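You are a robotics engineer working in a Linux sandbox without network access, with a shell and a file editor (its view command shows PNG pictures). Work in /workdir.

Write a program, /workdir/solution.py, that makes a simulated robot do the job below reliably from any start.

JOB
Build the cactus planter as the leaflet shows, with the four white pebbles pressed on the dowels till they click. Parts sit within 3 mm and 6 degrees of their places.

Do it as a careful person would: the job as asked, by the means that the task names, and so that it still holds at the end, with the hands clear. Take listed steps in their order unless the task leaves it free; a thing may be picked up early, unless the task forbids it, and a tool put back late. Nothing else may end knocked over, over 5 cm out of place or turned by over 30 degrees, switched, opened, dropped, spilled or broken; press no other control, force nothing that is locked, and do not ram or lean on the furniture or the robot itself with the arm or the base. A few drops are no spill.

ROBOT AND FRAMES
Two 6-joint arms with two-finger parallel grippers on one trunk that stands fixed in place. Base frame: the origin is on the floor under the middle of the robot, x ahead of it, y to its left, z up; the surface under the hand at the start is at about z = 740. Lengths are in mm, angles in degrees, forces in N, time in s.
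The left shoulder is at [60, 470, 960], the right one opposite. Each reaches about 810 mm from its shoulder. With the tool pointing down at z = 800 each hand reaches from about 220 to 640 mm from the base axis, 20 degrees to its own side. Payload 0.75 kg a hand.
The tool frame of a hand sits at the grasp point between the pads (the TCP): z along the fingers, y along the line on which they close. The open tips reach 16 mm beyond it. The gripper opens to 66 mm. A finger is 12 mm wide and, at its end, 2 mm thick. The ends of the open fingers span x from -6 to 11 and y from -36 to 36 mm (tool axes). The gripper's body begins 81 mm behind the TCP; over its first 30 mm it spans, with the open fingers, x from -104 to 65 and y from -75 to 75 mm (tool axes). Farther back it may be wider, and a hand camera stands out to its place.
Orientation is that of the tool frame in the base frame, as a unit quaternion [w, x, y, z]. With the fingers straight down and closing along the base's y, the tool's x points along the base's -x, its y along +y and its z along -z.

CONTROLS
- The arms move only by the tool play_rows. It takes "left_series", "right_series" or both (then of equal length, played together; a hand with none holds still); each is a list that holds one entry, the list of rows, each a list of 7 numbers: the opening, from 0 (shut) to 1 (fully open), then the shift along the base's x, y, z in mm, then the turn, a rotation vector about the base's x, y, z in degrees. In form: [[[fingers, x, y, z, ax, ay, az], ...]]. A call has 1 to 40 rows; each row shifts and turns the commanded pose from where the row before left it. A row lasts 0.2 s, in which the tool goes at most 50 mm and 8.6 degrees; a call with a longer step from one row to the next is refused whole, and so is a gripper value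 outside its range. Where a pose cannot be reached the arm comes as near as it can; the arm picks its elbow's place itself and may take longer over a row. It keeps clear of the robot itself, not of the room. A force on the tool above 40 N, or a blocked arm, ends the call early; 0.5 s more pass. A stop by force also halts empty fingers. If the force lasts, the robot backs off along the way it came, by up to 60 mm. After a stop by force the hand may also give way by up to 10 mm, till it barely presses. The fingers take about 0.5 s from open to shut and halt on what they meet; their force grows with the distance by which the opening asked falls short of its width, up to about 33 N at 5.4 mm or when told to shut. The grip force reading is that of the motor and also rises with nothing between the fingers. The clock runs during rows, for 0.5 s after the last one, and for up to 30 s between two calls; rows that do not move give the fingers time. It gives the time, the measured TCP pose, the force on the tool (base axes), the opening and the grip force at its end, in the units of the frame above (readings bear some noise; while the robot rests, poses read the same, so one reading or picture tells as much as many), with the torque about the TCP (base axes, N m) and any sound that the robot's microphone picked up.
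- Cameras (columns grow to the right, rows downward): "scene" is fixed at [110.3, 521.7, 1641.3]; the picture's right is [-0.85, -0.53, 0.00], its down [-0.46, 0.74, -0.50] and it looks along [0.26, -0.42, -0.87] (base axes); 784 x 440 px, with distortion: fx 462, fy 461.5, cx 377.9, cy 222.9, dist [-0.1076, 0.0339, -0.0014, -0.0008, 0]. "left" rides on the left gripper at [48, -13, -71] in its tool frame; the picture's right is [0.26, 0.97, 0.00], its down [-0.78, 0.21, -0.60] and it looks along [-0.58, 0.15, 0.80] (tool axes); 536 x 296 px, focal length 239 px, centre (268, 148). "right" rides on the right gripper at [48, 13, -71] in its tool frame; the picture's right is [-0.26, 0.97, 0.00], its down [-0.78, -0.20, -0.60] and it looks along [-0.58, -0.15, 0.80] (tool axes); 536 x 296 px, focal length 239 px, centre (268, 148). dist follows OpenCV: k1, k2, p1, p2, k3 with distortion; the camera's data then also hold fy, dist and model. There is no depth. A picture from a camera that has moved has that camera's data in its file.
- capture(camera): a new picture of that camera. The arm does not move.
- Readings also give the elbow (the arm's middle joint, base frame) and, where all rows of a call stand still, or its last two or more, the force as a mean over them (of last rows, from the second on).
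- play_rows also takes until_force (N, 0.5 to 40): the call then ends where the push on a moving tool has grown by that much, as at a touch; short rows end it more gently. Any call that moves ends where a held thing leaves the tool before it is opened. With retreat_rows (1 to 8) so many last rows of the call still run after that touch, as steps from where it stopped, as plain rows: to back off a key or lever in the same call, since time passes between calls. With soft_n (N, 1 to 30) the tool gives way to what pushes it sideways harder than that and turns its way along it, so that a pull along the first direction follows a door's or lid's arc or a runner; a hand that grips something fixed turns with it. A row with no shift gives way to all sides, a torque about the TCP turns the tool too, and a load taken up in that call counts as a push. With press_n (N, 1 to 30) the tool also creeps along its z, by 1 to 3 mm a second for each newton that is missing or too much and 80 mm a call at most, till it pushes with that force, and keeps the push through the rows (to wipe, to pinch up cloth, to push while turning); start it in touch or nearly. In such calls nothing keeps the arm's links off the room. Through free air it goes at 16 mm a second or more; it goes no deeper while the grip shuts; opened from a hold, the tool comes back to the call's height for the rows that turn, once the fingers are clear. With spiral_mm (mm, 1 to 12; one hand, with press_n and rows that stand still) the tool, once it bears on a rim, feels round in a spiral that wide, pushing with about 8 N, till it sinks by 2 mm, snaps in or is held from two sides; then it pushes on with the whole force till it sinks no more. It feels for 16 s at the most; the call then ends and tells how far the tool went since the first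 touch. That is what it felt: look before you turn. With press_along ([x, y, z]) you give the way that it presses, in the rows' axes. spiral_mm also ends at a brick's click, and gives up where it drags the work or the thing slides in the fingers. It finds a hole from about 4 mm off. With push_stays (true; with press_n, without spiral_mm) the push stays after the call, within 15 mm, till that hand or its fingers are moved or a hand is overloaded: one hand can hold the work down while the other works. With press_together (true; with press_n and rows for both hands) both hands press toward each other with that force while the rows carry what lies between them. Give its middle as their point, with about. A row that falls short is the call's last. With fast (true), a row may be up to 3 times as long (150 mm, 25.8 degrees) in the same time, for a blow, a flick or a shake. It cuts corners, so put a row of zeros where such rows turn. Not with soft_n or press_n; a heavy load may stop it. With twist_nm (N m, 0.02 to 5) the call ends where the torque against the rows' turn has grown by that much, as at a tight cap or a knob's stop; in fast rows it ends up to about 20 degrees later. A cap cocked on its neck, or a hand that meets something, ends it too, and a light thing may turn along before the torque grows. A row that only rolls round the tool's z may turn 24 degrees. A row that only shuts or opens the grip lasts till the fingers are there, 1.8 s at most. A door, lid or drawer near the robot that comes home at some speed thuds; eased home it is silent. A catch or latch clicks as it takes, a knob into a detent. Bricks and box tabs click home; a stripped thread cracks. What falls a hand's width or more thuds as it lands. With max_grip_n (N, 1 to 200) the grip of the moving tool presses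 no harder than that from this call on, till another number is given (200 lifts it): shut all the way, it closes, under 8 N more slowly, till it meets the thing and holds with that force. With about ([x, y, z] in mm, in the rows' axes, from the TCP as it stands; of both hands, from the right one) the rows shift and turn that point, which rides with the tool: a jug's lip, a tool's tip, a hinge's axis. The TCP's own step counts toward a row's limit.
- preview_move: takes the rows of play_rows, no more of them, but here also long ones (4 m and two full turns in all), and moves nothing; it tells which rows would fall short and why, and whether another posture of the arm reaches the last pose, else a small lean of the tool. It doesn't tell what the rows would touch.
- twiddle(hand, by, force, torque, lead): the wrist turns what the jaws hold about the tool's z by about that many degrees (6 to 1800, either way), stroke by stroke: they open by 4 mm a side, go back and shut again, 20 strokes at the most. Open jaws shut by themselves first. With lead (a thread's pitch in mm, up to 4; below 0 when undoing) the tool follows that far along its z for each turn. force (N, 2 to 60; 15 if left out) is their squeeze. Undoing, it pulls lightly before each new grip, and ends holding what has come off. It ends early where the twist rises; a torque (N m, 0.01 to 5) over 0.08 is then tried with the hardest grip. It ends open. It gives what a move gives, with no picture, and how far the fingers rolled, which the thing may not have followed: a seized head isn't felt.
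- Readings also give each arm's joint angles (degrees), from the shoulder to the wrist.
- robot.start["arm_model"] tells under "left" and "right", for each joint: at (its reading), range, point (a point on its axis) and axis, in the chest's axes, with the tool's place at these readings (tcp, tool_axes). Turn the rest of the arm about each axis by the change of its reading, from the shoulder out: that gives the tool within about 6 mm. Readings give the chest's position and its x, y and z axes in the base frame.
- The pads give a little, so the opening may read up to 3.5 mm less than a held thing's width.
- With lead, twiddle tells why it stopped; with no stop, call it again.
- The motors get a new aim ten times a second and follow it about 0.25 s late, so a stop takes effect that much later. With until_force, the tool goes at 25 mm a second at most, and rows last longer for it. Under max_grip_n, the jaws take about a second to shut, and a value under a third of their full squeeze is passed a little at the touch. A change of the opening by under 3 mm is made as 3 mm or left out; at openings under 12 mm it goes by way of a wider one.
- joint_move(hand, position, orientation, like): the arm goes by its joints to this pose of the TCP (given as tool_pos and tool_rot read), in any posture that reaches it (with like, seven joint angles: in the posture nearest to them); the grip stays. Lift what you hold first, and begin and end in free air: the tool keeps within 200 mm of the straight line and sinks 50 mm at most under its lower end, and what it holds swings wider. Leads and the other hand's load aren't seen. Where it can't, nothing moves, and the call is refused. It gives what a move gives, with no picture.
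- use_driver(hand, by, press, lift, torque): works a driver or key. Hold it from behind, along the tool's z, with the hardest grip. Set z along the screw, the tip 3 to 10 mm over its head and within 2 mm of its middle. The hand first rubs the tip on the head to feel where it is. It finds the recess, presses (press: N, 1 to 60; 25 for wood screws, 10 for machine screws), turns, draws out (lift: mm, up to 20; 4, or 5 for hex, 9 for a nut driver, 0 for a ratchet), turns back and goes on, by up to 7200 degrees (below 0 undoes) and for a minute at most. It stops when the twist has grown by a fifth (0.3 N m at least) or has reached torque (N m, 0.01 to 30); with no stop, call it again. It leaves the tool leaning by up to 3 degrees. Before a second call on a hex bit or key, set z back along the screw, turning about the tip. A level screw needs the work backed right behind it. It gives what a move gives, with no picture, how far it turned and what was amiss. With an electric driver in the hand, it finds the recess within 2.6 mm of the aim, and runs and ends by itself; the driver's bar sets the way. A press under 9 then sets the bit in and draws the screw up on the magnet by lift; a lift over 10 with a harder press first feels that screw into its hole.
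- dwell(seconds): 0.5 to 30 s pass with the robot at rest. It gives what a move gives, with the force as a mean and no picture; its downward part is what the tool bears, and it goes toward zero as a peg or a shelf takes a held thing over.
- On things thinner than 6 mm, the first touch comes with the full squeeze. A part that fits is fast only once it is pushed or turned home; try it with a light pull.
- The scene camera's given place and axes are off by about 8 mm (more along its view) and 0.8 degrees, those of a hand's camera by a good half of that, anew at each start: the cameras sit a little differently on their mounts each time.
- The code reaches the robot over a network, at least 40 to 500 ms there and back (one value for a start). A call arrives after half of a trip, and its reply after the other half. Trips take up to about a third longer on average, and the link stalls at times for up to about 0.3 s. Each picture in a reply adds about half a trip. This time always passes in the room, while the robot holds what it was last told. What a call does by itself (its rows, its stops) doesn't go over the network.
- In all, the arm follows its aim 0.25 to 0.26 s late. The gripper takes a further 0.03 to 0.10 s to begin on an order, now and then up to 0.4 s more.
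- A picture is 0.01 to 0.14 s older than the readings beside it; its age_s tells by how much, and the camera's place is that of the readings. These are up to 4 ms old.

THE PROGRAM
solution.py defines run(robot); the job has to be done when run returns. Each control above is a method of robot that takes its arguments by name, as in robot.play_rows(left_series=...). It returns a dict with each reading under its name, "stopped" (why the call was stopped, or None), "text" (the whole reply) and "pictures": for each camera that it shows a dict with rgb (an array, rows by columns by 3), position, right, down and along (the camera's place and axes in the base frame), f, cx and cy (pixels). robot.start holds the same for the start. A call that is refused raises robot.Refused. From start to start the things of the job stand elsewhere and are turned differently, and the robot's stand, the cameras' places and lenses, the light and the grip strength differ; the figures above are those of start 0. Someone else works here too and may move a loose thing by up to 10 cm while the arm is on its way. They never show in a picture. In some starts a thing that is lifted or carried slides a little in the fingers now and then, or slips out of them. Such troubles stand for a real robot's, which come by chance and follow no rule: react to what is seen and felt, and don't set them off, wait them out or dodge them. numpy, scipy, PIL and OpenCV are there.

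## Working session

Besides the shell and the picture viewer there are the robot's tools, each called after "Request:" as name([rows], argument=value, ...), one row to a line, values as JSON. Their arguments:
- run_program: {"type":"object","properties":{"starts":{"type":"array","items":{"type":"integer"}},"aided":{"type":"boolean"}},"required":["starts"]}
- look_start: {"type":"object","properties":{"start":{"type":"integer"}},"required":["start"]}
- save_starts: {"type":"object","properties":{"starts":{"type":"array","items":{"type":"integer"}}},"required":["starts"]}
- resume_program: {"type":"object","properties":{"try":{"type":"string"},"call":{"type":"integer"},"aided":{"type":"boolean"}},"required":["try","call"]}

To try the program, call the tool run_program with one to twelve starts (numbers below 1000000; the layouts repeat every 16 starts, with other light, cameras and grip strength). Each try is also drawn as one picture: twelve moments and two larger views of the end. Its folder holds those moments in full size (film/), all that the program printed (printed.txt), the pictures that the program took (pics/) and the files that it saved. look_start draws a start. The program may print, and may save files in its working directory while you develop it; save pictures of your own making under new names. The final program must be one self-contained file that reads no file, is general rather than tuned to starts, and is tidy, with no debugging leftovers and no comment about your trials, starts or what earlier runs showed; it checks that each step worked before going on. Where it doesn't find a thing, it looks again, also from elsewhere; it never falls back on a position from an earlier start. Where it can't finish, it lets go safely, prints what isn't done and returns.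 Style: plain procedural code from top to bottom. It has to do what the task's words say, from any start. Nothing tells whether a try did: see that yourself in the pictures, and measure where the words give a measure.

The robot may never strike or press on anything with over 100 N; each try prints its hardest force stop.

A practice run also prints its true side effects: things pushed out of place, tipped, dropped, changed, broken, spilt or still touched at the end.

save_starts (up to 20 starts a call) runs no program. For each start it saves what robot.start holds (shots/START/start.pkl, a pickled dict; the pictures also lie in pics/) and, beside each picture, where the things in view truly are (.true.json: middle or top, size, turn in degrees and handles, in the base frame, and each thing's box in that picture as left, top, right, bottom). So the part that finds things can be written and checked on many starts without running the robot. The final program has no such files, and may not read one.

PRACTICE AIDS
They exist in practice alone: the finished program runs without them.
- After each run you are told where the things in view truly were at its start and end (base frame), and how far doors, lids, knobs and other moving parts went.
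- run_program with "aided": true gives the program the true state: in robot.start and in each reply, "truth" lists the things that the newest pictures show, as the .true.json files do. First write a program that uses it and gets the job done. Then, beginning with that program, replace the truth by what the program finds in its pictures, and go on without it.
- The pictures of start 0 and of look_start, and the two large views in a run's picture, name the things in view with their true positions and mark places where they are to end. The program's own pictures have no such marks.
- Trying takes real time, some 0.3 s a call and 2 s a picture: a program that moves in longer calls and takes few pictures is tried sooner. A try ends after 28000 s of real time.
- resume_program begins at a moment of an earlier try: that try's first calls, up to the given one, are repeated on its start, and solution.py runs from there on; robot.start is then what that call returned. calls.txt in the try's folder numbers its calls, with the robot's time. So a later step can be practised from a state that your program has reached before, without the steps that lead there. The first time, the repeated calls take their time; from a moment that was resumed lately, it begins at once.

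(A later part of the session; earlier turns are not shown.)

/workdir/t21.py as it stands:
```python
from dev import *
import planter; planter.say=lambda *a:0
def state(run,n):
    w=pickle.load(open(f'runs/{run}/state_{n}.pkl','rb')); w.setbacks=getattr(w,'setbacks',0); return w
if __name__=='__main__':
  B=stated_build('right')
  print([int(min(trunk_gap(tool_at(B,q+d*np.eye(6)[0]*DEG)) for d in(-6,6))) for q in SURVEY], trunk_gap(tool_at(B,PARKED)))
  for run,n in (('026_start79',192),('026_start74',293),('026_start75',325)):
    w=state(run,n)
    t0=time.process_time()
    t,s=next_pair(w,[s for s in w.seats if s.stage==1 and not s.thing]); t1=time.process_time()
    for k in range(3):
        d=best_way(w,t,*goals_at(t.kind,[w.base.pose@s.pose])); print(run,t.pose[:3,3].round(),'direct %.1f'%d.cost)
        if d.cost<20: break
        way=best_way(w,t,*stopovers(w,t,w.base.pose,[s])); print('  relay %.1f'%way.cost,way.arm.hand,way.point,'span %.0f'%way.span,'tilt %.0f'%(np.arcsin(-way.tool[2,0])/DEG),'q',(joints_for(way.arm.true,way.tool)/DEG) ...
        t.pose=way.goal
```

```bash
cd /workdir && cat src/p5*.py
```

```text
# ---------------------------------------------------------------- finding things

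CELL = 3.0
FOUND = 0.5  # the share of a thing's outline that must lie on edges
SURE = 0.75  # and the share beyond which no better match is looked for
WHOLE_TABLE = (200, 740, -660, 660)
NEAREST = 240.0  # the table does not come nearer to the robot than this
BOARDS = ("slat board", "cactus board")
CACTI = ("flat cactus", "round cactus", "tall cactus")
STONES = (*CACTI, "pebble")
KIT = {"base": 1, "bed": 1, "long slat": 4, "short slat": 2, **dict.fromkeys(CACTI, 1), "pebble": 4}
# the colour map that shows a thing from above, its size there, and heights at which to look for it
TOPS = {"base": ("orange", 196, 106, [756]), "bed": ("gravel", 140, 50, [796]),
        "long slat": ("dark", 190, 22, [756]), "short slat": ("red", 100, 22, [756]),
        "pebble": ("pebble", 20, 20, [757]), "round cactus": ("lime", 24, 24, [760, 776]),
        "tall cactus": ("green", 19, 19, [755, 785]), "flat cactus": ("teal", 19, 19, [753, 780])}


def grid_of(region, z):
    xs, ys = np.meshgrid(np.arange(region[0], region[1], CELL), np.arange(region[2], region[3], CELL), indexing="ij")
    return np.dstack([xs, ys, np.full(xs.shape, z)]).astype(np.float32)


def covered(view, things):
    """A mask of the pixels that these things fill."""
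    camera = camera_of(view)
    mask = np.zeros(view.rgb.shape[:2], np.uint8)
    for thing in things:
        pose = pose_of(thing, view)
        for piece in SHAPES[thing.kind]:
            pixels = pixels_of(view, camera, apply(pose, piece.corners))
            if pixels.min() > -1e4:
                cv2.fillConvexPoly(mask, cv2.convexHull(pixels.round().astype(np.int32)), 1)
    return cv2.dilate(mask, np.ones((5, 5))) > 0


def from_above(views, images, grid):
    """The images' weighted sum at the points of a level grid, and the sum of the weights."""
    out = np.zeros(grid.shape[:2] + (2,), np.float32)
    for view, image in zip(views, images):
        camera = camera_of(view).astype(np.float32)
        pixels = pixels_of(view, camera, grid)
        squared = (grid[..., 0] - camera[0, 3]) ** 2 + (grid[..., 1] - camera[1, 3]) ** 2
        height = max(camera[2, 3] - grid[0, 0, 2], 1)
        weight = sample(view.clear, pixels) * (height**2 / (squared + height**2)) ** 3 * min(300 / height, 1.2) ** 2
        out[..., 0] += sample(image, pixels) * weight / 255
        out[..., 1] += weight
    return out


def box_contrast(above, size_x, size_y, yaw):
    """How much more of the colour lies in a turned box around each cell than just outside it."""
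    half = int(np.hypot(size_x, size_y) / 2 / CELL) + 5
    xs, ys = np.mgrid[-half:half + 1, -half:half + 1] * CELL
    along = abs(xs * np.cos(yaw) + ys * np.sin(yaw)) - size_x / 2
    across = abs(ys * np.cos(yaw) - xs * np.sin(yaw)) - size_y / 2
    means = []
    for zone in (np.maximum(along, across) < 0, (along < 0) & (abs(across - 6) < 4.5), (across < 0) & (abs(along - 6) < 4.5)):
        means.append(cv2.filter2D(above, -1, (zone / zone.sum()).astype(np.float32), borderType=cv2.BORDER_CONSTANT))
    inside, sides, ends = (mean[..., 0] / (mean[..., 1] + 0.02) for mean in means)
    return (inside - (sides + ends) / 2) * ramp(means[0][..., 1], 0.1, 0.5)


def candidates(world, views, kind, region, count, lift=0):
    """The likeliest places of a thing of this kind, lift above its usual height: point and yaw."""
    colour, size_x, size_y, heights = TOPS[kind]
    parts = [thing for thing in world.things if thing.kind in KIT and thing.kind != "base"]
    if kind == "base" and world.seats[0].thing:
        colour, heights, parts = "planter", [760, 790], []
    images = [view.maps[colour] * ~covered(view, parts) if kind != "pebble" else view.maps[colour] for view in views]
    yaws = [0.0] if size_x < 30 else np.arange(0, 180, 5 if size_x > 3 * size_y else 7.5) * DEG
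    trials, scores = [], []
    for z in np.add(heights, lift):
        grid = grid_of(region, z)
        above = from_above(views, images, grid)
        seen = ramp(above[..., 1], 0.02, 0.2)
        above = np.dstack([above[..., 0] / (above[..., 1] + 1e-3) * seen, seen])
        trials += [(z, yaw) for yaw in yaws]
        scores += [box_contrast(above, size_x, size_y, yaw) for yaw in yaws]
    score, which = np.max(scores, 0), np.argmax(scores, 0)
    score[(height_at(world.clutter, grid) > TABLE) | (grid[..., 0] < NEAREST)] = 0
    found = []
    while len(found) < count and score.max() > 0.04:
        cell = np.unravel_index(score.argmax(), score.shape)
        z, yaw = trials[which[cell]]
        found.append((np.array([*grid[cell][:2], z], float), yaw))
        near = apply(inverse(flat_pose(*found[-1][0], yaw)), grid)
        score[(abs(near[..., 0]) < size_x / 2 + 12) & (abs(near[..., 1]) < size_y / 2 + 9)] = 0
    return found


def height_at(heights, points):
    """Looks points up in a map of the whole table."""
    rows = np.clip(((points[..., 0] - WHOLE_TABLE[0]) / CELL + 0.5).astype(int), 0, heights.shape[0] - 1)
    columns = np.clip(((points[..., 1] - WHOLE_TABLE[2]) / CELL + 0.5).astype(int), 0, heights.shape[1] - 1)
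    return heights[rows, columns]


def ground_under(world, points):
    """The height of the table, board, base plate or seated slat or bed under each point."""
    points = np.atleast_2d(points)
    ground = np.full(len(points), TABLE)
    for thing in world.things:
        if thing.kind in (*BOARDS, "base") or thing.kind not in STONES and thing.holder is world.base:
            pose, corners = pose_of(thing), SHAPES[thing.kind][0].corners
            over = (abs(apply(inverse(pose), points)[:, :2]) < corners.max(0)[:2]).all(1)
            ground[over] = np.maximum(ground[over], pose[2, 3] + corners[:, 2].max())
    return ground


def set_down(world, kind, pose):
    """The pose raised or lowered until the thing rests on the ground under its middle, or a slat on that under both halves."""
    if kind in BOARDS or kind == "base":
        return shift(z=TABLE + (PLATE / 2 if kind == "base" else 4) - pose[2, 3]) @ pose
    reach = np.linspace(0, CORNERS[kind][:, 0].max() - 8, 9) * kind.endswith("slat")
    ground = min(ground_under(world, pose[:3, 3] + np.outer(side * reach, pose[:3, 0])).max() for side in (-1, 1))
    return shift(z=ground - apply(pose, CORNERS[kind])[:, 2].min()) @ pose


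def ways_to_lie(kind, yaw):
    """Groups of turns in which such a thing comes to rest, the usual first, each with its doubt."""
    level, loose = doubts(6, 0.3, 0.2, 20), doubts(6, 4, 12, 20)
    around = np.arange(0, 360, 45) * DEG
    if kind.endswith("slat"):
        return [[(turn(2, yaw), doubts(6, 5, 8, 6))],
                [(turn(2, yaw) @ turn(0, roll * DEG), doubts(6, 5, 12, 6)) for roll in (-35, 35, 90)]]
    if kind == "pebble":
        return [[(turn(2, angle), level) for angle in around[:4]],
                [(turn(2, angle) @ turn(0, np.pi / 2), doubts(6, 0.7, 8, 20)) for angle in around[:4]]]
    if kind in CACTI:
        tilts = (75, 115) if kind == "round cactus" else (90,)
        return [[(turn(2, angle), doubts(6, 0.5, 1, 20)) for angle in around[:4]],
                [(turn(2, angle) @ turn(0, tilt * DEG), loose) for angle in around for tilt in tilts]]
    return [[(turn(2, yaw), level)]]


def lookalikes(kind):
    """Moves of a thing that leave much of its outline where it was."""
    if kind in STONES:
        return turn(2, np.arange(0, 360, 45) * DEG)
    return [shift(x, y) for x in (0, -7, 7, -14, 14) for y in (0, -7, 7)] if kind == "bed" else []


def best_fit(world, views, things, trials, slack):
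    """Tries poses of the first thing, each with its doubt and perhaps slack mm off; gives back the best one fitted."""
    saved, fits = snapshot(world), []
    for things[0].pose, doubt in trials:
        loosen(world, things[0], doubt)
        adjust(world, views, things, reaches_for(views, things[0], slack), learn=False)
        seen, share = support(world, views, things)
        share, merit = (share, seen * (share - 0.4)) if seen > 40 else (0.0, -np.inf)
        fits.append(SimpleNamespace(pose=things[0].pose, doubt=doubt, share=share, merit=merit))
        restore(world, saved)
    return max(fits, key=lambda fit: fit.merit)


def reaches_for(views, thing, slack):
    """How far, in pixels, to search round by round for the edges of a thing that may be slack mm off."""
    scale = max([view.focus / length(camera_of(view)[:3, 3] - pose_of(thing, view)[:3, 3]) for view in views], default=1)
    return [reach for reach in slack * scale * 0.62 ** np.arange(5) if reach > 4] + [3.9, 3, 2]


def nearest_views(views, point, count):
    """The views that show the point largest and from above."""
    def merit(view):
        camera = camera_of(view)
        ring = point + circle(8) * 15
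        return sample(view.clear, pixels_of(view, camera, ring)[None]).mean() / length(camera[:3, 3] - point)
    ranked = sorted(views, key=merit, reverse=True)
    return [view for view in ranked[:count] if merit(view) > 0]


def hollowness(views, pose):
    """Above 0 if the views show a dark hole in the foot of a pebble posed so, below 0 if they show none."""
    rings = apply(pose, [circle(12) * radius - UP * PEBBLE / 2 for radius in (1.2, 2.4, 6.5, 7.5)])
    total = 0.0
    for view in views:
        camera = camera_of(view)
        ray, pixels = rings.mean((0, 1)) - camera[:3, 3], pixels_of(view, camera, rings)
        facing, light = ray @ pose[:3, 2] / length(ray), sample(view.rgb, pixels).sum(2)
        if facing > 0.15 and sample(view.clear, pixels).min() > 0.5:
            total += (1 - light[:2].mean() / max(np.median(light[2:]), 1) - 0.35 * facing) * facing / length(ray)
    return total


def recognise(world, views, thing, point, yaw):
    """Tries the ways in which the thing may lie at the point, gives it the best one and returns its support."""
    views, whole, fits = nearest_views(views, point, 6), [thing] + riders(world, thing), []
    for group in ways_to_lie(thing.kind, yaw):
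        trials = [(set_down(world, thing.kind, shift(*point) @ rotation), doubt) for rotation, doubt in group]
        best = best_fit(world, views, whole, trials, 7)
        if len(lookalikes(thing.kind)) and best.share > (0.3 if thing.kind in STONES else 0.1):
            best = best_fit(world, views, whole, [(best.pose @ move, best.doubt) for move in lookalikes(thing.kind)], 3)
        fits.append(best)
        if best.share > 0.8 and thing.kind != "pebble":
            break
    best = max(fits, key=lambda fit: fit.merit)
    say("   fits", [fit.share for fit in fits], [fit.merit for fit in fits]) #dev
    thing.pose = best.pose
    if thing.kind == "pebble":
        thing.pose = max(thing.pose, thing.pose @ turn(1, np.pi), key=lambda pose: hollowness(views, pose))
    loosen(world, thing, best.doubt)
    say("  recognise", thing.kind, best.share, thing.pose[:3, 3], lean_of(thing.pose) / DEG) #dev
    return best.share


def overlaps(world, thing):
    """Whether the thing would lie within another one."""
    points = apply(thing.pose, np.r_[np.zeros((1, 3)), SHAPES[thing.kind][0].corners * 0.3])
    for other in world.things:
        planes = SHAPES[other.kind][0].planes
        depth = (apply(inverse(pose_of(other)), points) @ planes[:, :3].T + planes[:, 3]).max(1)
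        if other is not thing and (depth < -1).mean() > 0.4:
            return True
    return False


def missing(world, kind):
    return KIT[kind] - sum(thing.kind == kind for thing in world.things)


def discover(world, views, kind, region=WHOLE_TABLE):
    """Adds the things of this kind that the views show and that are not yet known; doubtful ones come last."""
    doubtful = []
    for point, yaw in (place for lift in (0, 42) if missing(world, kind)
                       for place in candidates(world, views, kind, region, KIT[kind] + (2 if lift else 4), lift)):
        thing = add_thing(world, kind, shift(*point), doubts(6, 4, 12, 20))
        share = recognise(world, views, thing, point, yaw) * (thing.pose[0, 3] > NEAREST and not overlaps(world, thing))
        if share < SURE:
            doubtful.append((share, thing.pose, np.sqrt(np.diag(world.spread)[thing.slot])))
            forget(world, thing)
        if not missing(world, kind):
            return
    for share, pose, doubt in sorted(doubtful, key=lambda fit: -fit[0]):
        if share > FOUND and missing(world, kind):
            thing = add_thing(world, kind, pose, doubt)
            if overlaps(world, thing):
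                forget(world, thing)


def map_clutter(world, views):
    """The heights of whatever is on the table but not of the kit, as far as no view shows bare table through it."""
    images = [np.where(covered(view, world.things), 255, view.maps["bare"]).astype(np.uint8) for view in views]
    filled = grid_of(WHOLE_TABLE, 0)[..., 0] > 340
    heights = np.full(filled.shape, TABLE, np.float32)
    for z in np.arange(TABLE + 10, TABLE + 200, 25):
        above = from_above(views, images, grid_of(WHOLE_TABLE, z))
        filled &= above[..., 0] <= 0.3 * above[..., 1]
        filled = cv2.morphologyEx(filled.astype(np.uint8), cv2.MORPH_OPEN, np.ones((11, 11))) > 0
        heights[filled] = z + 20
    world.clutter = cv2.dilate(heights, np.ones((5, 5)))


def blue_patches(views):
    """The middles of the two largest blue patches, the left one first, with yaws of at most 45 degrees."""
    grid = grid_of(WHOLE_TABLE, TABLE + 8)
    above = from_above(views, [view.maps["blue"] for view in views], grid)
    blue = above[..., 0] / (above[..., 1] + 0.02)
    filled = cv2.morphologyEx(blue, cv2.MORPH_CLOSE, np.ones((15, 15))) > 0.5
    labels = cv2.connectedComponents(cv2.morphologyEx(filled.astype(np.uint8), cv2.MORPH_OPEN, np.ones((21, 21))))[1]
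    found = []
    for _ in BOARDS:
        mean = cv2.blur(blue, (75, 75), borderType=cv2.BORDER_CONSTANT) * (labels > 0)
        cell = np.unravel_index(mean.argmax(), mean.shape)
        if mean[cell] < 0.25:
            raise Trouble("the two boards are not to be seen")
        patch = (labels == labels[cell]) & (length(grid - grid[cell]) < 195)
        middle, _, angle = cv2.minAreaRect(np.ascontiguousarray(grid[patch][:, :2]))
        found.append((np.array([*middle, TABLE]), ((angle + 45) % 90 - 45) * DEG))
        blue[patch] = labels[patch] = 0
    return sorted(found, key=lambda patch: -patch[0][1])


def calibrate(world, views):
    """Finds both arms' true geometry from the boards and the base, which are large enough to find without it."""
    for view in views:
        mask_fingers(view, 5)
    for arm in world.arms.values():
        arm.table_colour = table_colour([view for view in views if view.arm is arm])
    for view in views:
        paint(view)
    orange = candidates(world, views, "base", WHOLE_TABLE, 1)
    if not orange:
        raise Trouble("the base is not to be seen")
    places = blue_patches(views) + orange
    blank, trials = snapshot(world), []
    for quarters in ((1, 1, 2), (0, 1, 2), (1, 0, 2), (0, 0, 2)):
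        restore(world, blank)
        for kind, (point, yaw), quarter in zip((*BOARDS, "base"), places, quarters):
            pose = set_down(world, kind, flat_pose(*point, yaw - quarter * np.pi / 2))
            add_thing(world, kind, pose, doubts(20, 0.05, 0.02, 10))
        adjust(world, views, world.things, [50, 40, 30, 24, 18, 14, 10, 7, 5, 3], learn=False)
        trials.append((min(support(world, views, [thing])[1] for thing in world.things), snapshot(world)))
        if trials[-1][0] > 0.7:
            break
    share, best = max(trials, key=lambda trial: trial[0])
    say("calibrated", [trial[0] for trial in trials]) #dev
    if share < FOUND:
        restore(world, blank)
        raise Trouble("the boards and the base are not clearly seen")
    restore(world, best)
    for view in views:
        mask_fingers(view)
    board = world.things[1]
    ways, shares = (board.pose, board.pose @ turn(2, np.pi)), []
    for board.pose in ways:
        shares.append(support(world, views, [board])[1])
    board.pose = ways[np.argmax(shares)]
    adjust(world, views, world.things, [3, 2])
    world.base = world.things[2]
```

```bash
cd /workdir && cat t26.py tail_dev.py d.sh seg.sh; ./d.sh '029*' 'CHECKED bed|^ off' | head -90
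```

```text
from t21 import *
from t17 import stream
def views_of(run,w,lo,hi):
    out=[]
    for n,(name,kw,r,t) in enumerate(stream(run)):
        if n>hi: break
        if 'left_tool_pos' in r: note(w,r)
        if n>=lo and name=='capture':
            v=new_view(w.arms[kw['camera']],r['pictures'][kw['camera']]); mask_fingers(v); paint(v); v.n=n; out.append(v)
    return out
def states(run): return sorted(int(p.split('_')[-1][:-4]) for p in glob.glob(f'runs/{run}/state_*'))
if __name__=='__main__':
    run='027_start91'; w=state(run,1059); V=views_of(run,w,998,1133); ims=[]
    for t in w.things:
        if t.kind in CACTI[::2]:
            p=t.pose[:3,3]
            for v in nearest_views(V,p,5):
                c=pixels_of(v,camera_of(v),p-[0,0,3]).astype(int); px=v.rgb[c[1]-2:c[1]+3,c[0]-2:c[0]+3].reshape(-1,3).mean(0); r,g,b=np.log(px/v.arm.table_colour+.04)
                print(t.kind,v.n,v.arm.hand,px.round(),'hue %.0f sat %.2f'%(np.degrees(np.arctan2(b-g-.17,r-g+.09)),np.hypot(b-g-.17,r-g+.09)),[v.maps[k][c[1],c[0]] for k in('green','teal')])
                ims.append(draw(w,v,[t],3,crop=(p,130)))
    save(ims,5); print([a.table_colour for a in w.arms.values()])


def run(robot, run=run):
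    import sys, pickle, os, time, traceback; sys.path.insert(0, '/workdir'); import devlog, json
    np.set_printoptions(precision=2, suppress=True, linewidth=200)
    robot = devlog.Log(robot, globals())
    opts = json.load(open('opts.json' if os.path.exists('opts.json') else '/workdir/v/opts.json')); json.dump(opts, open('opts.json', 'w'))
    globals().update(opts.get('set', {}))
    if 'stages' in opts: globals()['open_seats'] = lambda world, f=open_seats: [s for s in f(world) if s.stage in opts['stages']]
    try: run(robot)
    except Exception:
        say(traceback.format_exc()); print(traceback.format_exc()[-400:])
    print('cpu %.0f' % time.process_time())
#!/bin/bash
# d.sh RUNGLOB [pattern] : short dev log
for r in /workdir/runs/$1; do echo "#### $(basename $r)"; if [ -n "$2" ]; then grep -E "$2" $r/dev.txt; else grep -v -e '  lower' -e '  align ' -e '  fit ' -e '  hold.*[0-9] $' $r/dev.txt; fi | sed -e 's/  */ /g' -e 's/\[ /[/g' -e 's/ \]/]/g' | cut -c1-170; done
#!/bin/bash
# seg.sh RUN FROMCALL TOCALL [exclude regex]: dev log between calls
awk -v a=$2 -v b=$3 '{ if ($1=="fit") n=$2; else if ($1==">") n=$3; else if ($2=="state") n=$3; else if ($1=="TROUBLE"||$1=="survey") n=$2; if (n>=a && n<=b) print }' /workdir/runs/$1/dev.txt | grep -v -E "${4:-  lower|  align }" | sed -e 's/  */ /g' -e 's/\[ /[/g' -e 's/ \]/]/g' | cut -c1-150
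#### 029_start102
 off -1.43 [-0.36 -0.32 0.07]
 off -0.13 [-0.37 -0.22 0.7]
 off -84.96 [-0.42 -0.1 -0.55]
 off 57.71 [-0.2 0.12 -0.39]
 off -13.35 [-0.83 -2.28 -0.64]
 off -0.98 [0.74 -0.55 -0.3]
 off 0.03 [1.19 -2.52 0.57]
#### 029_start106
 off -1.0 [0.49 -0.41 0.22]
 off -3.68 [0.68 0.96 0.83]
 off 3.68 [0.21 -0.06 -0.59]
 off 0.02 [1.18 2.66 0.16]
 off -0.08 [1.59 0.08 0.29]
#### 029_start107
 off -1.05 [0.66 0.81 -0.17]
 off 2.16 [-0.68 -0.74 0.87]
 off -3.5 [0.32 0.11 -0.79]
 off 0.59 [2.15 1.82 0.41]
 off -0.26 [2.26 1.23 0.32]
 off -0.0 [0.44 0.85 0.39]
#### 029_start108
 off -0.97 [-0.57 -0.76 0.25]
 off 10.85 [0.29 -0.65 0.22]
 off 4.59 [-0.33 0.17 0.57]
 off -2.79 [-0.71 -0.34 -0.54]
 off 0.08 [1.33 2.63 0.49]
 off -0.22 [-0.18 -1.65 0.44]
#### 029_start109
 off -0.64 [-0.44 0.51 0.02]
 off -0.13 [-0.81 0.66 0.59]
 off 7.73 [0.07 0.11 -0.96]
 off -4.41 [0.49 0.32 -0.71]
 off 0.96 [-2.43 -0.36 0.08]
 off -0.65 [-1.83 1.71 0.25]
 off -0.63 [-0.54 1.02 0.45]
#### 029_start110
 off -0.43 [0.42 -0.35 0.32]
 off -9.11 [0.16 -0.23 0.51]
 off 0.03 [-0.98 0.77 0.8]
 off -4.32 [0.71 -0.12 -0.71]
 off -0.11 [-1.42 2.42 0.44]
 off -0.29 [0.65 0.26 0.18]
#### 029_start111
 off -1.61 [0.68 0.76 0.19]
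 off -5.87 [0.19 0.88 0.56]
 off -0.59 [-0.21 0.75 0.48]
 off -3.62 [-0.23 -0.05 -0.43]
 off -0.24 [0.34 2.04 0.39]
 off -0.1 [0.26 0.66 0.37]
#### 029_start112
 off -6.21 [-0.27 0.64 0.12]
 off -5.15 [-0.53 1.02 0.1]
 off -5.53 [-0.82 0.6 0.13]
 off 0.46 [0.78 -0.57 0.45]
 off -20.98 [0.2 -0. -0.75]
 off 11.07 [-0.32 -0.32 -0.58]
 off 3.49 [-0.54 -0.43 -0.62]
 off -0.14 [1.51 1.55 0.63]
 off 0.3 [1.1 1.45 0.14]
#### 029_start117
 off -2.24 [0.05 0.72 0.12]
 off -4.97 [0.31 0.51 0.51]
 off -7.19 [-0.64 0.19 -0.55]
 off 0.94 [0.28 -0.01 -0.59]
 off -0.06 [0.08 2.26 0.09]
 off 0.14 [-0.92 1.35 0.28]
#### 029_start97
 off -2.69 [0.86 0.53 0.27]
 off -2.11 [0.42 0.86 0.48]
 off 0.1 [-0.4 -0.05 -0.62]
 off -0.06 [1.37 2.44 0.32]
 off -0.07 [0.53 0.47 0.19]
#### 029_start98
 off 0.86 [-0.61 -0.25 0.36]
 off -0.54 [-0.29 -0.31 0.56]
 off 3.32 [0.11 0.15 -0.62]
 off 0.11 [0.53 1.41 0.03]
#### 029_start99
 off 3.12 [0.55 -0.3 0.01]
 off 5.56 [0.7 -0.33 0.18]
 off 1.87 [0.48 -0.85 0.25]
 off 6.26 [-0.65 0.52 -0.61]
 off 4.04 [-0.43 0.26 -0.62]
 off -0.13 [-1.29 0.3 0.93]
```

```bash
cd /workdir && cat devlog.py; ./d.sh '029*' 'CHECKED|SEATED.*bed|bed.*SEATED|^ off' | grep -A1 -E 'bed|####' | grep -v '^--' | head -100
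```

```text
import pickle, time, numpy as np
KIND={'planter base':'base','gravel bed':'bed','pebble finial':'pebble','round pebble cactus':'round cactus','tall pebble cactus':'tall cactus','flat pebble cactus':'flat cactus'}
class Log:
    """dev wrapper: records every call and reply"""
    def __init__(s, robot, G=None):
        s.robot=robot; s.start=robot.start; s.Refused=robot.Refused; s.G=G
        s.f=open('log.pkl','wb'); s.n=0; s.t0=time.time(); s.time=0; s.put('start',{},robot.start)
    def put(s,name,kw,r):
        r=dict(r); r['pictures']={c:dict(p) for c,p in r.get('pictures',{}).items()}; s.last=r; s.time=r.get('time',s.time)
        pickle.dump((name,kw,r,time.time()-s.t0),s.f); s.f.flush()
    def keep(s,world):
        world.robot=None; pickle.dump(world,open(f'state_{s.n}.pkl','wb')); world.robot=s; s.G['say']('=== state',s.n,'t',s.time)
    def report(s,world,word,thing):
        G=s.G; T=s.last.get('truth',[]); P=G['pose_of'](thing); C=G['CORNERS'][thing.kind]; c=G['apply'](P,(C.min(0)+C.max(0))/2)
        own=[t for t in T if KIND.get(t['name'],t['name'])==thing.kind]; base=[t for t in T if t['name']=='planter base']
        if base: s.base=base[0]
        if not own or 'base' not in s.__dict__: return G['say'](' >',word,s.n,thing.kind)
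        B=G['flat_pose'](*s.base['centre'][:2],748.5,s.base['yaw']*np.pi/180); W=world.base.pose
        if B[:2,0]@W[:2,0]<0: B=B@G['turn'](2,np.pi)
        mine=G['apply'](np.linalg.inv(W),c); t=min(own,key=lambda t:np.linalg.norm(G['apply'](np.linalg.inv(B),t['centre'])-mine)); true=G['apply'](np.linalg.inv(B),t['centre'])
        G['say'](' >',word,s.n,thing.kind,'true-mine',(true-mine).round(1),'z',t['centre'][2],'tilt',t['tilt'],'/%.0f'%(G['lean_of'](P)*57.3),'dyaw %.0f'%((t['yaw']-(G['yaw_of'](P)+G['yaw_of'](B)-G['yaw_of'](W))*57.3+90)%180-90),'' if base else '(old base)')
    def __getattr__(s,name):
        def call(**kw):
            s.n+=1
            r=getattr(s.robot,name)(**kw); s.put(name,kw,r); return r
        return call
def load(path):
    out=[]
    with open(path,'rb') as f:
        while True:
            try: out.append(pickle.load(f))
            except (EOFError,pickle.UnpicklingError): return out
#### 029_start102
 > SEATED 715 bed true-mine [0.6 0.8 0.8] z 784.0 tilt 0 /0 dyaw -0 
 > CHECKED 944 flat cactus true-mine [0.2 -0.4 0.7] z 825.0 tilt 0 /1 dyaw -1 
 > CHECKED 1210 bed true-mine [0.3 0.1 0.4] z 784.0 tilt 0 /0 dyaw -0 
 off 0.03 [1.19 -2.52 0.57]
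#### 029_start106
 > SEATED 748 bed true-mine [0.7 0.9 1.] z 784.0 tilt 0 /0 dyaw 0 
 > CHECKED 880 flat cactus true-mine [0.3 0.4 0.6] z 825.0 tilt 0 /0 dyaw -0 
 > CHECKED 898 bed true-mine [0.1 0.2 0.8] z 784.0 tilt 0 /0 dyaw -0 
 off 0.02 [1.18 2.66 0.16]
 > CHECKED 925 bed true-mine [-0.2 -0. 0.7] z 784.0 tilt 0 /0 dyaw 0 
 off -0.08 [1.59 0.08 0.29]
#### 029_start107
 > SEATED 860 bed true-mine [-0.6 1.1 0.9] z 784.0 tilt 0 /0 dyaw -0 
 > CHECKED 992 flat cactus true-mine [0.2 -1.1 1.] z 825.0 tilt 0 /0 dyaw 0 
 > CHECKED 1010 bed true-mine [0. 0.3 0.6] z 784.0 tilt 0 /1 dyaw -1 
 off 0.59 [2.15 1.82 0.41]
 > CHECKED 1038 bed true-mine [-0.1 -0.6 0.7] z 784.0 tilt 0 /1 dyaw -1 
 off -0.26 [2.26 1.23 0.32]
 > CHECKED 1063 bed true-mine [-0.4 -0.8 0.6] z 784.0 tilt 0 /1 dyaw 0 
 off -0.0 [0.44 0.85 0.39]
#### 029_start108
 > SEATED 662 bed true-mine [0.7 -1.1 1.] z 784.0 tilt 0 /0 dyaw 0 
 > CHECKED 788 flat cactus true-mine [-0.3 -0.1 0.5] z 825.0 tilt 0 /0 dyaw -0 
 > CHECKED 829 bed true-mine [-0.4 -0.6 0.5] z 784.0 tilt 0 /0 dyaw -0 
 off 0.08 [1.33 2.63 0.49]
 > CHECKED 856 bed true-mine [-0.1 -1.2 0.6] z 784.0 tilt 0 /0 dyaw 0 
 off -0.22 [-0.18 -1.65 0.44]
#### 029_start109
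 > SEATED 743 bed true-mine [0.1 -0.1 0.9] z 784.0 tilt 0 /0 dyaw -0 
 > CHECKED 931 flat cactus true-mine [0.2 -1.2 0.8] z 825.0 tilt 0 /1 dyaw 1 
 > CHECKED 976 bed true-mine [0.5 -0.3 0.9] z 784.0 tilt 0 /0 dyaw 0 
 off 0.96 [-2.43 -0.36 0.08]
 > CHECKED 1001 bed true-mine [0.3 -0.1 0.8] z 784.0 tilt 0 /0 dyaw -0 
 off -0.65 [-1.83 1.71 0.25]
 > CHECKED 1028 bed true-mine [0.5 -1. 0.5] z 784.0 tilt 0 /1 dyaw 1 
 off -0.63 [-0.54 1.02 0.45]
#### 029_start110
 > SEATED 857 bed true-mine [0.5 2.4 0.9] z 784.0 tilt 0 /0 dyaw 1 
 > CHECKED 1150 flat cactus true-mine [-0.4 0.8 0.5] z 825.0 tilt 0 /0 dyaw 0 
 > CHECKED 1193 bed true-mine [-0.5 -0.1 0.6] z 784.0 tilt 0 /0 dyaw 0 
 off -0.11 [-1.42 2.42 0.44]
 > CHECKED 1214 bed true-mine [-0.6 -0.3 0.8] z 784.0 tilt 0 /0 dyaw 0 
 off -0.29 [0.65 0.26 0.18]
#### 029_start111
 > SEATED 986 bed true-mine [-0.1 0.3 1.] z 784.0 tilt 0 /0 dyaw 0 
 > CHECKED 1116 flat cactus true-mine [-0.6 0.6 0.6] z 825.0 tilt 0 /1 dyaw 1 
 > CHECKED 1158 bed true-mine [-0.4 1. 0.6] z 784.0 tilt 0 /0 dyaw 0 
 off -0.24 [0.34 2.04 0.39]
 > CHECKED 1182 bed true-mine [-0.3 -0.7 0.6] z 784.0 tilt 0 /1 dyaw 0 
 off -0.1 [0.26 0.66 0.37]
#### 029_start112
 > SEATED 648 bed true-mine [-0.3 0.9 1.] z 784.0 tilt 0 /0 dyaw 0 
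 > CHECKED 807 flat cactus true-mine [-0.1 0.2 0.7] z 825.0 tilt 0 /2 dyaw 4 
 > CHECKED 921 bed true-mine [0.3 0.6 0.4] z 784.0 tilt 0 /0 dyaw 0 
 off -0.14 [1.51 1.55 0.63]
 > CHECKED 946 bed true-mine [-0.2 0.6 0.9] z 784.0 tilt 0 /0 dyaw -0 
 off 0.3 [1.1 1.45 0.14]
#### 029_start117
 > SEATED 809 bed true-mine [0.4 0.3 1.] z 784.0 tilt 0 /0 dyaw 0 
 > CHECKED 1055 flat cactus true-mine [0.5 0.2 0.7] z 825.0 tilt 0 /1 dyaw 0 
 > CHECKED 1097 bed true-mine [-1.2 1.2 0.9] z 784.0 tilt 0 /0 dyaw 0 
 off -0.06 [0.08 2.26 0.09]
 > CHECKED 1121 bed true-mine [-0.6 -0.1 0.7] z 784.0 tilt 0 /0 dyaw -0 
 off 0.14 [-0.92 1.35 0.28]
#### 029_start97
 > SEATED 741 bed true-mine [-0.5 -0.1 1.] z 784.0 tilt 0 /0 dyaw -0 
 > CHECKED 1153 flat cactus true-mine [-0.3 -0.4 0.5] z 825.0 tilt 0 /0 dyaw 2 
 > CHECKED 1171 bed true-mine [-0.6 0.3 0.7] z 784.0 tilt 0 /0 dyaw 0 
 off -0.06 [1.37 2.44 0.32]
 > CHECKED 1194 bed true-mine [-0.5 -0.5 0.8] z 784.0 tilt 0 /0 dyaw 0 
 off -0.07 [0.53 0.47 0.19]
#### 029_start98
 > SEATED 618 bed true-mine [-0.6 -0.4 1.] z 784.0 tilt 0 /0 dyaw -1 
 > CHECKED 777 flat cactus true-mine [0.1 0.1 0.4] z 825.0 tilt 0 /0 dyaw -1 
 > CHECKED 795 bed true-mine [0.1 -0.6 1.] z 784.0 tilt 0 /0 dyaw -0 
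 off 0.11 [0.53 1.41 0.03]
#### 029_start99
 > SEATED 808 bed true-mine [0.1 0.6 0.9] z 784.0 tilt 0 /0 dyaw -0 
 > CHECKED 947 flat cactus true-mine [-0.4 0.8 0.8] z 825.0 tilt 0 /0 dyaw 1 
 > CHECKED 1012 bed true-mine [0.5 0.3 0.1] z 784.0 tilt 0 /0 dyaw 0 
 off -0.13 [-1.29 0.3 0.93]
```

```bash
cd /workdir && cat src/p6*.py
```

```text
# ---------------------------------------------------------------- room for the hand

RELAY_ONLY = 20.0  # a way that costs this much is not good enough to fit a part


def box_points(xs, ys, zs):
    """Points on the front and the sides of a box in the tool frame."""
    front = [[x, y, zs[0]] for x in np.linspace(*xs) for y in np.linspace(*ys)]
    return np.array(front + [[x, y, z] for x, y, _ in front for z in zs[1:] if x in xs[:2] or y in ys[:2]])


BODY_POINTS = np.vstack([box_points((-104, 65, 9), (-75, 75, 8), (-81, -111)),
                         box_points((30, 70, 3), (-36, 36, 4), (-66,)),
                         box_points((-55, 55, 3), (-55, 55, 3), (-150, -200, -240))])
FINGER_POINTS = np.vstack([piece.points[::2] for piece in FINGERS[1]] + [FINGERS[1][0].corners])


def finger_points(opening):
    one = FINGER_POINTS + [0, opening / 2, 0]
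    return np.vstack([one, one * [1, -1, 1]])


def height_map(world, without=()):
    """The height of the table and of all that lies on it."""
    grid = grid_of(WHOLE_TABLE, TABLE).astype(float)
    heights = np.broadcast_to(world.clutter, grid.shape[:2]).astype(np.float32)
    for thing in world.things:
        if any(thing is other for other in without):
            continue
        pose = pose_of(thing)
        near = length(grid[..., :2] - pose[:2, 3]) < length(CORNERS[thing.kind]).max() + CELL
        eye = pose[:3, 3] + 1e5 * UP
        for piece in SHAPES[thing.kind]:
            tops = eye[2] + hit_distances(piece, pose, eye, grid[near] - eye, 0.01) * (TABLE - eye[2])
            heights[near] = np.maximum(heights[near], tops)
    return heights


def widened(heights, cells):
    return cv2.dilate(heights, cv2.getStructuringElement(cv2.MORPH_ELLIPSE, (2 * cells + 1,) * 2))


def headroom(heights, tools, points):
    """For each tool pose, the least height of these tool points over the map."""
    places = points @ np.swapaxes(tools[:, :3, :3], 1, 2) + tools[:, None, :3, 3]
    return (places[..., 2] - height_at(heights, places)).min(1)


def crowding(maps, tools, width):
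    """A cost for how close the hand comes to the surroundings while it holds or frees a thing this wide."""
    around, everything = maps
    fingers = np.vstack([finger_points(width), finger_points(min(width + 2 * SPARE, FULL_OPENING))])
    body = headroom(widened(everything, 3), tools, BODY_POINTS)
    cost = np.where(body > 3, 2 * ramp(body, 18, 3), np.inf)
    for cells, penalty in ((3, 0.7), (2, 1.5), (1, 4), (0, np.inf)):
        cost[headroom(widened(around, cells), tools, fingers) < 1] += penalty
    return cost


def trunk_gap(tools):
    """How far the wrist is from where the arm would meet the robot's trunk."""
    return tools[..., 0, 3] - WRIST_TO_TCP * tools[..., 0, 2] - 206


def strain(arm, tools):
    """A cost for how near to its limits the arm comes at these tool poses; infinite where it cannot go."""
    joints = joints_for(arm.true, tools)
    margins = np.minimum(joints - JOINT_LOW, JOINT_HIGH - joints)
    crammed = length(tools[..., :2, 3] - 100 * tools[..., :2, 2] - arm.true.shoulder[:2, 3])
    lowest = tools[..., 2, 3] + (tools[..., 2, :3] @ box_points((-104, 65, 2), (-75, 75, 2), (-81,)).T).min(-1)
    cost = ramp(margins, np.array([30, 7, 48, 110, 25, 30]) * DEG, 0) ** 2 @ [1.5, 1.5, 4, 1.5, 1.5, 1.5]
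    blind = tools[..., 2, :3] @ [-0.34, 0, 0.94] > -0.2  # the camera cannot look down at the work
    cost += 3 * ramp(crammed, 240, 160) + 2 * ramp(trunk_gap(tools), 30, 0) + RELAY_ONLY * blind
    return np.where((margins.min(-1) > 0) & (crammed > 160) & (lowest > TABLE) & (trunk_gap(tools) > 0), cost, np.inf)


def strains(arm, holds, poses):
    """The strain with each of the holds on a thing at each of the poses."""
    batches = np.array_split(holds, len(holds) * len(poses) // 20000 + 1)
    return np.vstack([strain(arm, poses @ batch[:, None]) for batch in batches])


# ---------------------------------------------------------------- grasps

SPARE = 8.0
TILTS = np.arange(-56, 57, 7) * DEG
SKEWS = np.array([0, -18, 18, -34, 34]) * DEG
MOST_ROLL = 12 * DEG


def pinches(thing, awkward):
    """Where the thing may be pinched: point and closing line in its own frame, width, depth of the tips, cost."""
    kind, up = thing.kind, pose_of(thing)[2, :3]
    if kind.endswith("slat"):
        spots = (0, -22, 22, -44, 44) if kind == "long slat" else (0, -15, 15)
        spots = np.array([0, -0.7, 0.7]) * CORNERS[kind][:, 0].max() if awkward else spots
        return [((x, 0, 0), (0, 1, 0), 22, 3.5 + 8 * max(abs(up[1]) - 0.1, 0), abs(x) / 18) for x in spots]
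    if kind == "bed":
        return [((x, 0, BED[2] / 2 - 4), (0, 1, 0), BED[1], 6.5, abs(x) / 10) for x in (0, -15, 15)]
    if kind == "base":
        return [((x, y, 30), way, 8, 15, 0) for x, y in thing.handles for way in circle(24)[:12]]
    if abs(up[2]) < 0.93:
        ways = [np.cross(up, UP) / length(up[:2])] + [UP] * (kind == "pebble")
    else:
        ways = circle(4)[1:2] if kind == "flat cactus" else circle(24)[:12]
    spans = [np.sort(SHAPES[kind][0].corners @ way)[[0, -1]] for way in ways]
    depth, slant = (10, 0.7) if kind in CACTI else (7.5, 0)
    return [(way * span.mean(), way, np.ptp(span), depth, slant * abs(way[0]) ** 1.5) for way, span in zip(ways, spans)]


def grasps(world, thing, maps, awkward=False):
    """Poses of the tool that pinches the thing; holds are the same in the frame of the thing once it is gripped.

    Some grasps reach farther by closing askew, and leave it to the fingers to turn the thing."""
    pose = pose_of(thing)
    ground = widened(maps[0], 1)
    skews = SKEWS if awkward or thing.kind == "flat cactus" and proper(thing) else [0]
    parts = []
    for (point, way, width, depth, cost), skew in product(pinches(thing, awkward), skews):
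        centre, closing = apply(pose, point), pose[:3, :3] @ way
        across = shift(*centre) @ turn(2, np.arctan2(closing[1], closing[0]) - np.pi / 2)
        roll = np.arcsin(closing[2])
        rolled = across @ turn(2, skew) @ turn(0, np.clip(roll, -MOST_ROLL, MOST_ROLL) * (abs(roll) > 9 * DEG))
        gripped = rolled @ turn(0, -roll) @ inverse(across) @ pose
        tools = np.concatenate([rolled @ turn(2, flip) @ turn(1, TILTS) for flip in (0, np.pi)])
        tools = tools @ TOOL_DOWN @ shift(-PAD_X, 0, -2)
        span = (width + 22 * abs(np.sin(skew))) / np.cos(skew)
        fingers = finger_points(min(span + 2 * SPARE, FULL_OPENING))
        tips = (fingers @ tools[:, 2, :3].T).min(0) + tools[:, 2, 3]
        rise = np.maximum(np.maximum(centre[2] - depth - tips, 2.5 - headroom(ground, tools, fingers)), 0)
        tools[:, 2, 3] += rise
        shallow = ramp(centre[2] - tips - rise, min(depth, 7), 0.3 * depth)
        tilts = np.tile(TILTS, 2) + 25 * DEG * (thing.kind in CACTI)
        costs = cost + 3 * shallow + (tilts / (30 * DEG)) ** 2 + RELAY_ONLY * awkward + abs(skew) / (7 * DEG)
        parts.append((tools, inverse(gripped) @ tools, np.tile(point, (len(tools), 1)), np.full(len(tools), width),
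                      np.full(len(tools), span), np.where(shallow < 1, costs + crowding(maps, tools, span), np.inf)))
    tools, holds, points, widths, spans, costs = map(np.concatenate, zip(*parts))
    costs += np.random.default_rng(world.surveys).uniform(0, min(0.5 * world.setbacks, 3), len(costs))  # not the same way again
    return SimpleNamespace(tools=tools, holds=holds, points=points, widths=widths, spans=spans, costs=costs)


def pick_cost(world, thing, pose):
    """How hard it would be to take the thing if it lay in this pose; out of reach, it grows with the distance."""
    before, thing.pose = thing.pose, pose
    options = grasps(world, thing, (height_map(world, [thing]), height_map(world)))
    thing.pose = before
    return min(min((options.costs + strain(arm, options.tools)).min(), 10 + length(pose[:2, 3] - arm.true.shoulder[:2, 3]) / 10)
               for arm in world.arms.values())


def best_ending(arm, around, holds, costs, width, goals, goal_costs):
    """The least cost of bringing a thing, held in one of these ways, to a goal; with that hold's and goal's number."""
    totals = costs[:, None] + goal_costs + strains(arm, holds, goals)
    best = (np.inf, 0, 0)
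    for some in np.array_split(np.argsort(totals.ravel()), totals.size // 150 + 1)[:300]:
        i, j = np.divmod(some, len(goals))
        if totals[i[0], j[0]] >= best[0]:
            break
        full = totals[i, j] + crowding((around, around), goals[j] @ holds[i], width)
        best = min(best, (full.min(), i[full.argmin()], j[full.argmin()]))
    return best


def best_way(world, thing, goals, goal_costs, awkward=False):
    """The cheapest way to take the thing and bring it to one of the goal poses; its cost may be infinite."""
    maps = height_map(world, [thing]), height_map(world)
    options = grasps(world, thing, maps, awkward)
    way = SimpleNamespace(thing=thing, cost=np.inf)
    for arm in world.arms.values():
        detour = length(joints_for(arm.true, options.tools) - arm.joints)
        costs = options.costs + strain(arm, options.tools) + 0.1 * detour
        usable = np.flatnonzero(np.isfinite(costs))
        if len(usable):
            cost, i, j = best_ending(arm, maps[0], options.holds[usable], costs[usable], options.widths.max(), goals, goal_costs)
            if cost < way.cost:
                i = usable[i]
                way = SimpleNamespace(thing=thing, cost=cost, arm=arm, tool=options.tools[i], hold=options.holds[i],
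                                      point=options.points[i], width=options.widths[i], span=options.spans[i], goal=goals[j])
    if np.isfinite(way.cost) or awkward or proper(thing) and not thing.kind.endswith("slat"):
        return way
    return best_way(world, thing, goals, goal_costs, awkward=True)


# ---------------------------------------------------------------- where the parts belong

def seat(stage, kind, x, y, z, yaw=0.0):
    """thing is the part that sits here; it is done once it has clicked or been seen to sit right."""
    return SimpleNamespace(stage=stage, kind=kind, pose=flat_pose(x, y, z + PLATE / 2, yaw), thing=None, done=False, tries=0)


def leaflet():
    """The seats of all parts in the frame of the base, whose x points to the robot's right."""
    x, y = DOWELS[0]
    seats = [seat(0, "long slat", 0, side * y, 0.5 * SLAT) for side in (-1, 1)]
    seats += [seat(1, "short slat", side * x, 0, 1.5 * SLAT, np.pi / 2) for side in (-1, 1)]
    seats += [seat(2, "long slat", 0, side * y, 2.5 * SLAT) for side in (-1, 1)]
    seats += [seat(3, "pebble", *dowel, 3 * SLAT + PEBBLE / 2 + 1) for dowel in DOWELS]
    seats += [seat(4, "bed", 0, 0, BED[2] / 2)]
    for place, kind in enumerate(("round cactus", "tall cactus", "flat cactus")):
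        seats.append(seat(5, kind, (place - 1) * HOLE_PITCH, 0, BED[2] + 1 - SHAPES[kind][0].corners[:, 2].min()))
    return seats


def likenesses(kind):
    """The turns after which a thing looks the same, or nearly so at a cost."""
    if kind.endswith("slat"):
        return np.array([turn(2, yaw) @ turn(0, roll) for yaw in (0, np.pi) for roll in (0, np.pi)]), np.zeros(4)
    if kind in ("bed", "base", "flat cactus"):
        return turn(2, [0, np.pi]), np.zeros(2)
    yaws = np.arange(24) * 15 * DEG
    return turn(2, yaws), (kind != "pebble") * 3.0 * (abs(np.sin(yaws)) > 0.01)


def goals_at(kind, poses):
    turns, costs = likenesses(kind)
    return np.concatenate([pose @ turns for pose in poses]), np.tile(costs, len(poses))


# ---------------------------------------------------------------- where to build and where to put things aside

FRONT_EDGE = 300.0
RUB_RADIUS = 97.0  # how far from its middle the base rubs on the table
GRIP_LEVER = 27.0  # the twist that a gripped dowel bears, divided by the force that slides the base


def tilt_needed(arm, points, ways=None):
    """A cost for how far the tool must tilt, along these level ways or else outward, to reach the points."""
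    out = points[..., :2] - arm.true.shoulder[:2, 3]
    ways = out / length(out)[..., None] if ways is None else ways[..., :2]
    ways = ways * np.sign((ways * out).sum(-1))[..., None]
    cost = np.full(out.shape[:-1], 12.0)
    for tilt in np.arange(48, -1, -6):
        spare = 590 - tilt**2 / 100 - length(out - WRIST_TO_TCP * np.sin(tilt * DEG) * ways)
        cost = np.where(spare > 0, np.minimum(cost, (tilt / 28) ** 2 + ramp(spare, 40, 0)), cost)
    return cost


def site_costs(world, sites):
    """For each pose of the base, how hard it is to bring all loose parts there."""
    total = np.zeros(len(sites))
    for thing in loose_parts(world):
        seats = [seat for seat in world.seats if seat.kind == thing.kind]
        poses = np.array([sites @ seat.pose for seat in seats])
        ways = None if thing.kind == "pebble" else poses[..., :3, 0]
        costs = []
        for arm in world.arms.values():
            place = tilt_needed(arm, poses[..., :3, 3], ways)
            pick = tilt_needed(arm, thing.pose[:3, 3], thing.pose[:3, 0] if thing.kind.endswith("slat") else None)
            costs.append(place + (6 if thing.kind.endswith("slat") else 3) * (pick > 5))
        total += np.min(costs, 0).mean(0)
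    return total


def loose_parts(world):
    return [thing for thing in world.things if thing.holder is None and thing.kind in KIT and thing.kind != "base"]


def spins_to(start, ends):
    return (np.arctan2(ends[:, 1, 0], ends[:, 0, 0]) - yaw_of(start) + np.pi) % (2 * np.pi) - np.pi


def handles(start, ends):
    """By which dowels the base can be slid to each end without pivoting in the grip: ends by dowels."""
    spins, moves = spins_to(start, ends), ends[:, :2, 3] - start[:2, 3]
    speeds = np.hypot(length(moves), RUB_RADIUS * spins) + 1e-6
    out = np.ones((len(ends), len(DOWELS)), bool)
    for share in (0.25, 0.75):
        xs, ys = np.moveaxis(turn(2, yaw_of(start) + share * spins)[:, :2, :2] @ DOWELS.T, 1, 0)
        levers = (RUB_RADIUS**2 * spins[:, None] - xs * moves[:, 1:] + ys * moves[:, :1]) / speeds[:, None]
        out &= abs(levers) < GRIP_LEVER
    return out


def swept(start, ends, points, margin):
    """Which points the base comes within margin of on its straight way to each end: ends by points."""
    out = np.zeros((len(ends), len(points)), bool)
    for share in np.linspace(0.1, 1, 10):
        yaws = (yaw_of(start) + share * spins_to(start, ends))[:, None]
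        away = points[None, :, :2] - (start[:2, 3] + share * (ends[:, :2, 3] - start[:2, 3]))[:, None]
        along = abs(away[..., 0] * np.cos(yaws) + away[..., 1] * np.sin(yaws)) - 98
        across = abs(away[..., 1] * np.cos(yaws) - away[..., 0] * np.sin(yaws)) - 53
        out |= np.hypot(np.maximum(along, 0), np.maximum(across, 0)) < margin * min(1, 0.2 + 1.6 * share)
    return out


def in_the_way(world, thing, sites):
    pose = pose_of(thing)
    points = apply(pose, SHAPES[thing.kind][0].points[::4 if thing.kind in BOARDS else 8])
    points = points[length(points[:, :2] - world.base.pose[:2, 3]) < 400]
    return swept(world.base.pose, sites, points, 8 if thing.kind in BOARDS else 18).any(1)


def ranked_sites(world):
    """Poses to which the base might be dragged, the best first, with their costs."""
    start = world.base.pose
    sites = np.array([start] + [flat_pose(x, y, start[2, 3], yaw_of(start) + spin * DEG) for x in range(350, 540, 15)
                                for y in range(-150, 151, 15) for spin in range(-60, 61, 10)])
    sites = sites[handles(start, sites).any(1)]
    moved, turned = length(sites[:, :2, 3] - start[:2, 3]), length(sites[:, :2, 0] - start[:2, 0])
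    costs = site_costs(world, sites) + 1.5 * (moved > 0) + moved / 150 + 2 * turned
    corners = CORNERS["base"] @ np.swapaxes(sites[:, :3, :3], 1, 2) + sites[:, None, :3, 3]
    costs[1:][((corners[1:, :, 0] < FRONT_EDGE) | (height_at(world.clutter, corners[1:]) > TABLE)).any(1)] = np.inf
    for thing in world.things:
        if thing is not world.base and thing.holder is None:
            rows = np.flatnonzero(costs[1:] < costs[0]) + 1
            toll = np.inf if thing.kind in (*BOARDS, "bed") else 5 if thing.kind in CACTI else 2
            costs[rows[in_the_way(world, thing, sites[rows])]] += toll
    order = np.argsort(costs)
    order = order[costs[order] <= costs[0]]
    return sites[order], costs[order]


def proper(thing):
    """Whether a loose part lies the way up in which it is to be fitted."""
    return pose_of(thing)[2, 2] > 0.85 or thing.kind.endswith("slat") and abs(pose_of(thing)[2, 2]) > 0.7


def ways_to_rest(thing):
    """Turns in which the thing may be let go of, so that it settles as needed, with their costs."""
    now = pose_from(pose_of(thing)[:3, :3], np.zeros(3))
    if thing.kind == "pebble":
        leans, costs = ((0, 15, 27, 90), (0, 1, 3, 12)) if now[2, 2] > -0.7 else ((90, 112), (0, 2))
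        return turn(1, np.array(leans) * DEG - lean_of(now)) @ turn(2, -np.arctan2(now[1, 2], now[0, 2])) @ now, np.array(costs)
    if thing.kind in CACTI:
        return np.array([now, turn(0, np.pi / 2), np.eye(4)]), np.array([4 * proper(thing), 2, 3])
    return np.array([np.eye(4), turn(0, 35 * DEG)]), np.array([0, 4])


def free_places(world, thing, site, rest):
    """Random poses, with costs, in which the thing lies turned so on free, level ground, clear of the base's way to the site."""
    poses = turn(2, world.dice.uniform(0, 2 * np.pi, 8000 if thing.kind in CACTI and not proper(thing) else 2000)) @ rest
    poses[:, :2, 3] = world.dice.uniform((FRONT_EDGE, -450), (620, 450), (len(poses), 2))
    heights = height_map(world, [thing])
    ground = height_at(heights, poses[:, :3, 3])
    poses[:, 2, 3] = ground - (CORNERS[thing.kind] @ rest[2, :3]).min()
    points = np.vstack([piece.points for piece in SHAPES[thing.kind]])
    points = points[::len(points) // 50] @ np.swapaxes(poses[:, :3, :3], 1, 2) + poses[:, None, :3, 3]
    free = (ground < TABLE + 10) & (points[..., 0].min(1) > FRONT_EDGE)
    free &= (height_at(widened(heights, 4), points).max(1) < ground + 2) & (height_at(heights, points).min(1) > ground - 2)
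    free[free] = ~swept(world.base.pose, site[None], points[free].reshape(-1, 3), 28).reshape(-1, points.shape[1]).any(1)
    if not free.any():
        raise Trouble(f"there is no room to put the {thing.kind} down")
    costs = 1.5 * (height_at(widened(heights, 9), points).max(1) > ground + 2)
    costs += length(poses[:, :3, 3] - pose_of(thing)[:3, 3]) / 300
    costs += 2 * (1 + poses[:, 0, 2]) * (abs(rest[2, 2]) < 0.6)  # it is best stood up if its foot points away
    return poses[free], costs[free]


def onward_costs(world, thing, site, seats, poses):
    """The cost of taking the part to one of the seats from each of these poses, which differ in place and yaw alone."""
    saved = snapshot(world)
    others = loose_parts(world) if site is not world.base.pose else []
    world.base.pose, thing.pose, thing.holder = site, poses[0], None
    ground = np.full((1, 1), apply(poses[0], CORNERS[thing.kind])[:, 2].min())
    options, maps = grasps(world, thing, (ground, ground)), [height_map(world, [thing, *others])] * 2
    restore(world, saved)
    goals, goal_costs = goals_at(thing.kind, [site @ seat.pose for seat in seats])
    width, out = options.widths.max(), 30 + length(poses[:, :3, 3] - site[:3, 3]) / 30
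    for arm in world.arms.values():
        totals = goal_costs + strains(arm, options.holds, goals)
        easiest = np.argsort(totals, 1)[:, :900 // len(totals) + 1]
        crowded = crowding(maps, (goals[easiest] @ options.holds[:, None]).reshape(-1, 4, 4), width)
        costs = options.costs + (np.take_along_axis(totals, easiest, 1) + crowded.reshape(easiest.shape)).min(1)
        holds = options.holds[np.isfinite(costs)]
        if len(holds):
            totals = costs[np.isfinite(costs), None] + strains(arm, holds, poses)
            out = np.minimum(out, totals.min(0) + np.minimum(crowding(maps, poses @ holds[totals.argmin(0)], width), 12))
    return out


def stopovers(world, thing, site, seats):
    """Goals at which the part can be put down so that it can go on to one of the seats, with the base at the site; with costs.

    A slat that is due may also change hands on the planter, between the two seats of its layer."""
    goals, costs = [], []
    for rest, rest_cost in zip(*ways_to_rest(thing)):
        poses, place_costs = free_places(world, thing, site, rest)
        if site is world.base.pose and thing.kind.endswith("slat") and rest_cost == 0:
            across = seats[0].pose[:2, 3]
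            middles = [site @ shift(*across * (share * (1 - 22 / length(across)) - 1)) @ seats[0].pose for share in np.linspace(-1, 1, 9)]
            poses, place_costs = np.concatenate([poses, middles]), np.r_[place_costs, np.ones(len(middles))]
        onward = onward_costs(world, thing, site, seats, poses if thing.kind in CACTI else poses @ inverse(rest))
        for likeness in [np.eye(4)] if thing.kind in STONES else likenesses(thing.kind)[0]:
            goals.append(poses @ likeness)
            costs.append(rest_cost + place_costs + onward)
    return np.concatenate(goals), np.concatenate(costs)
```

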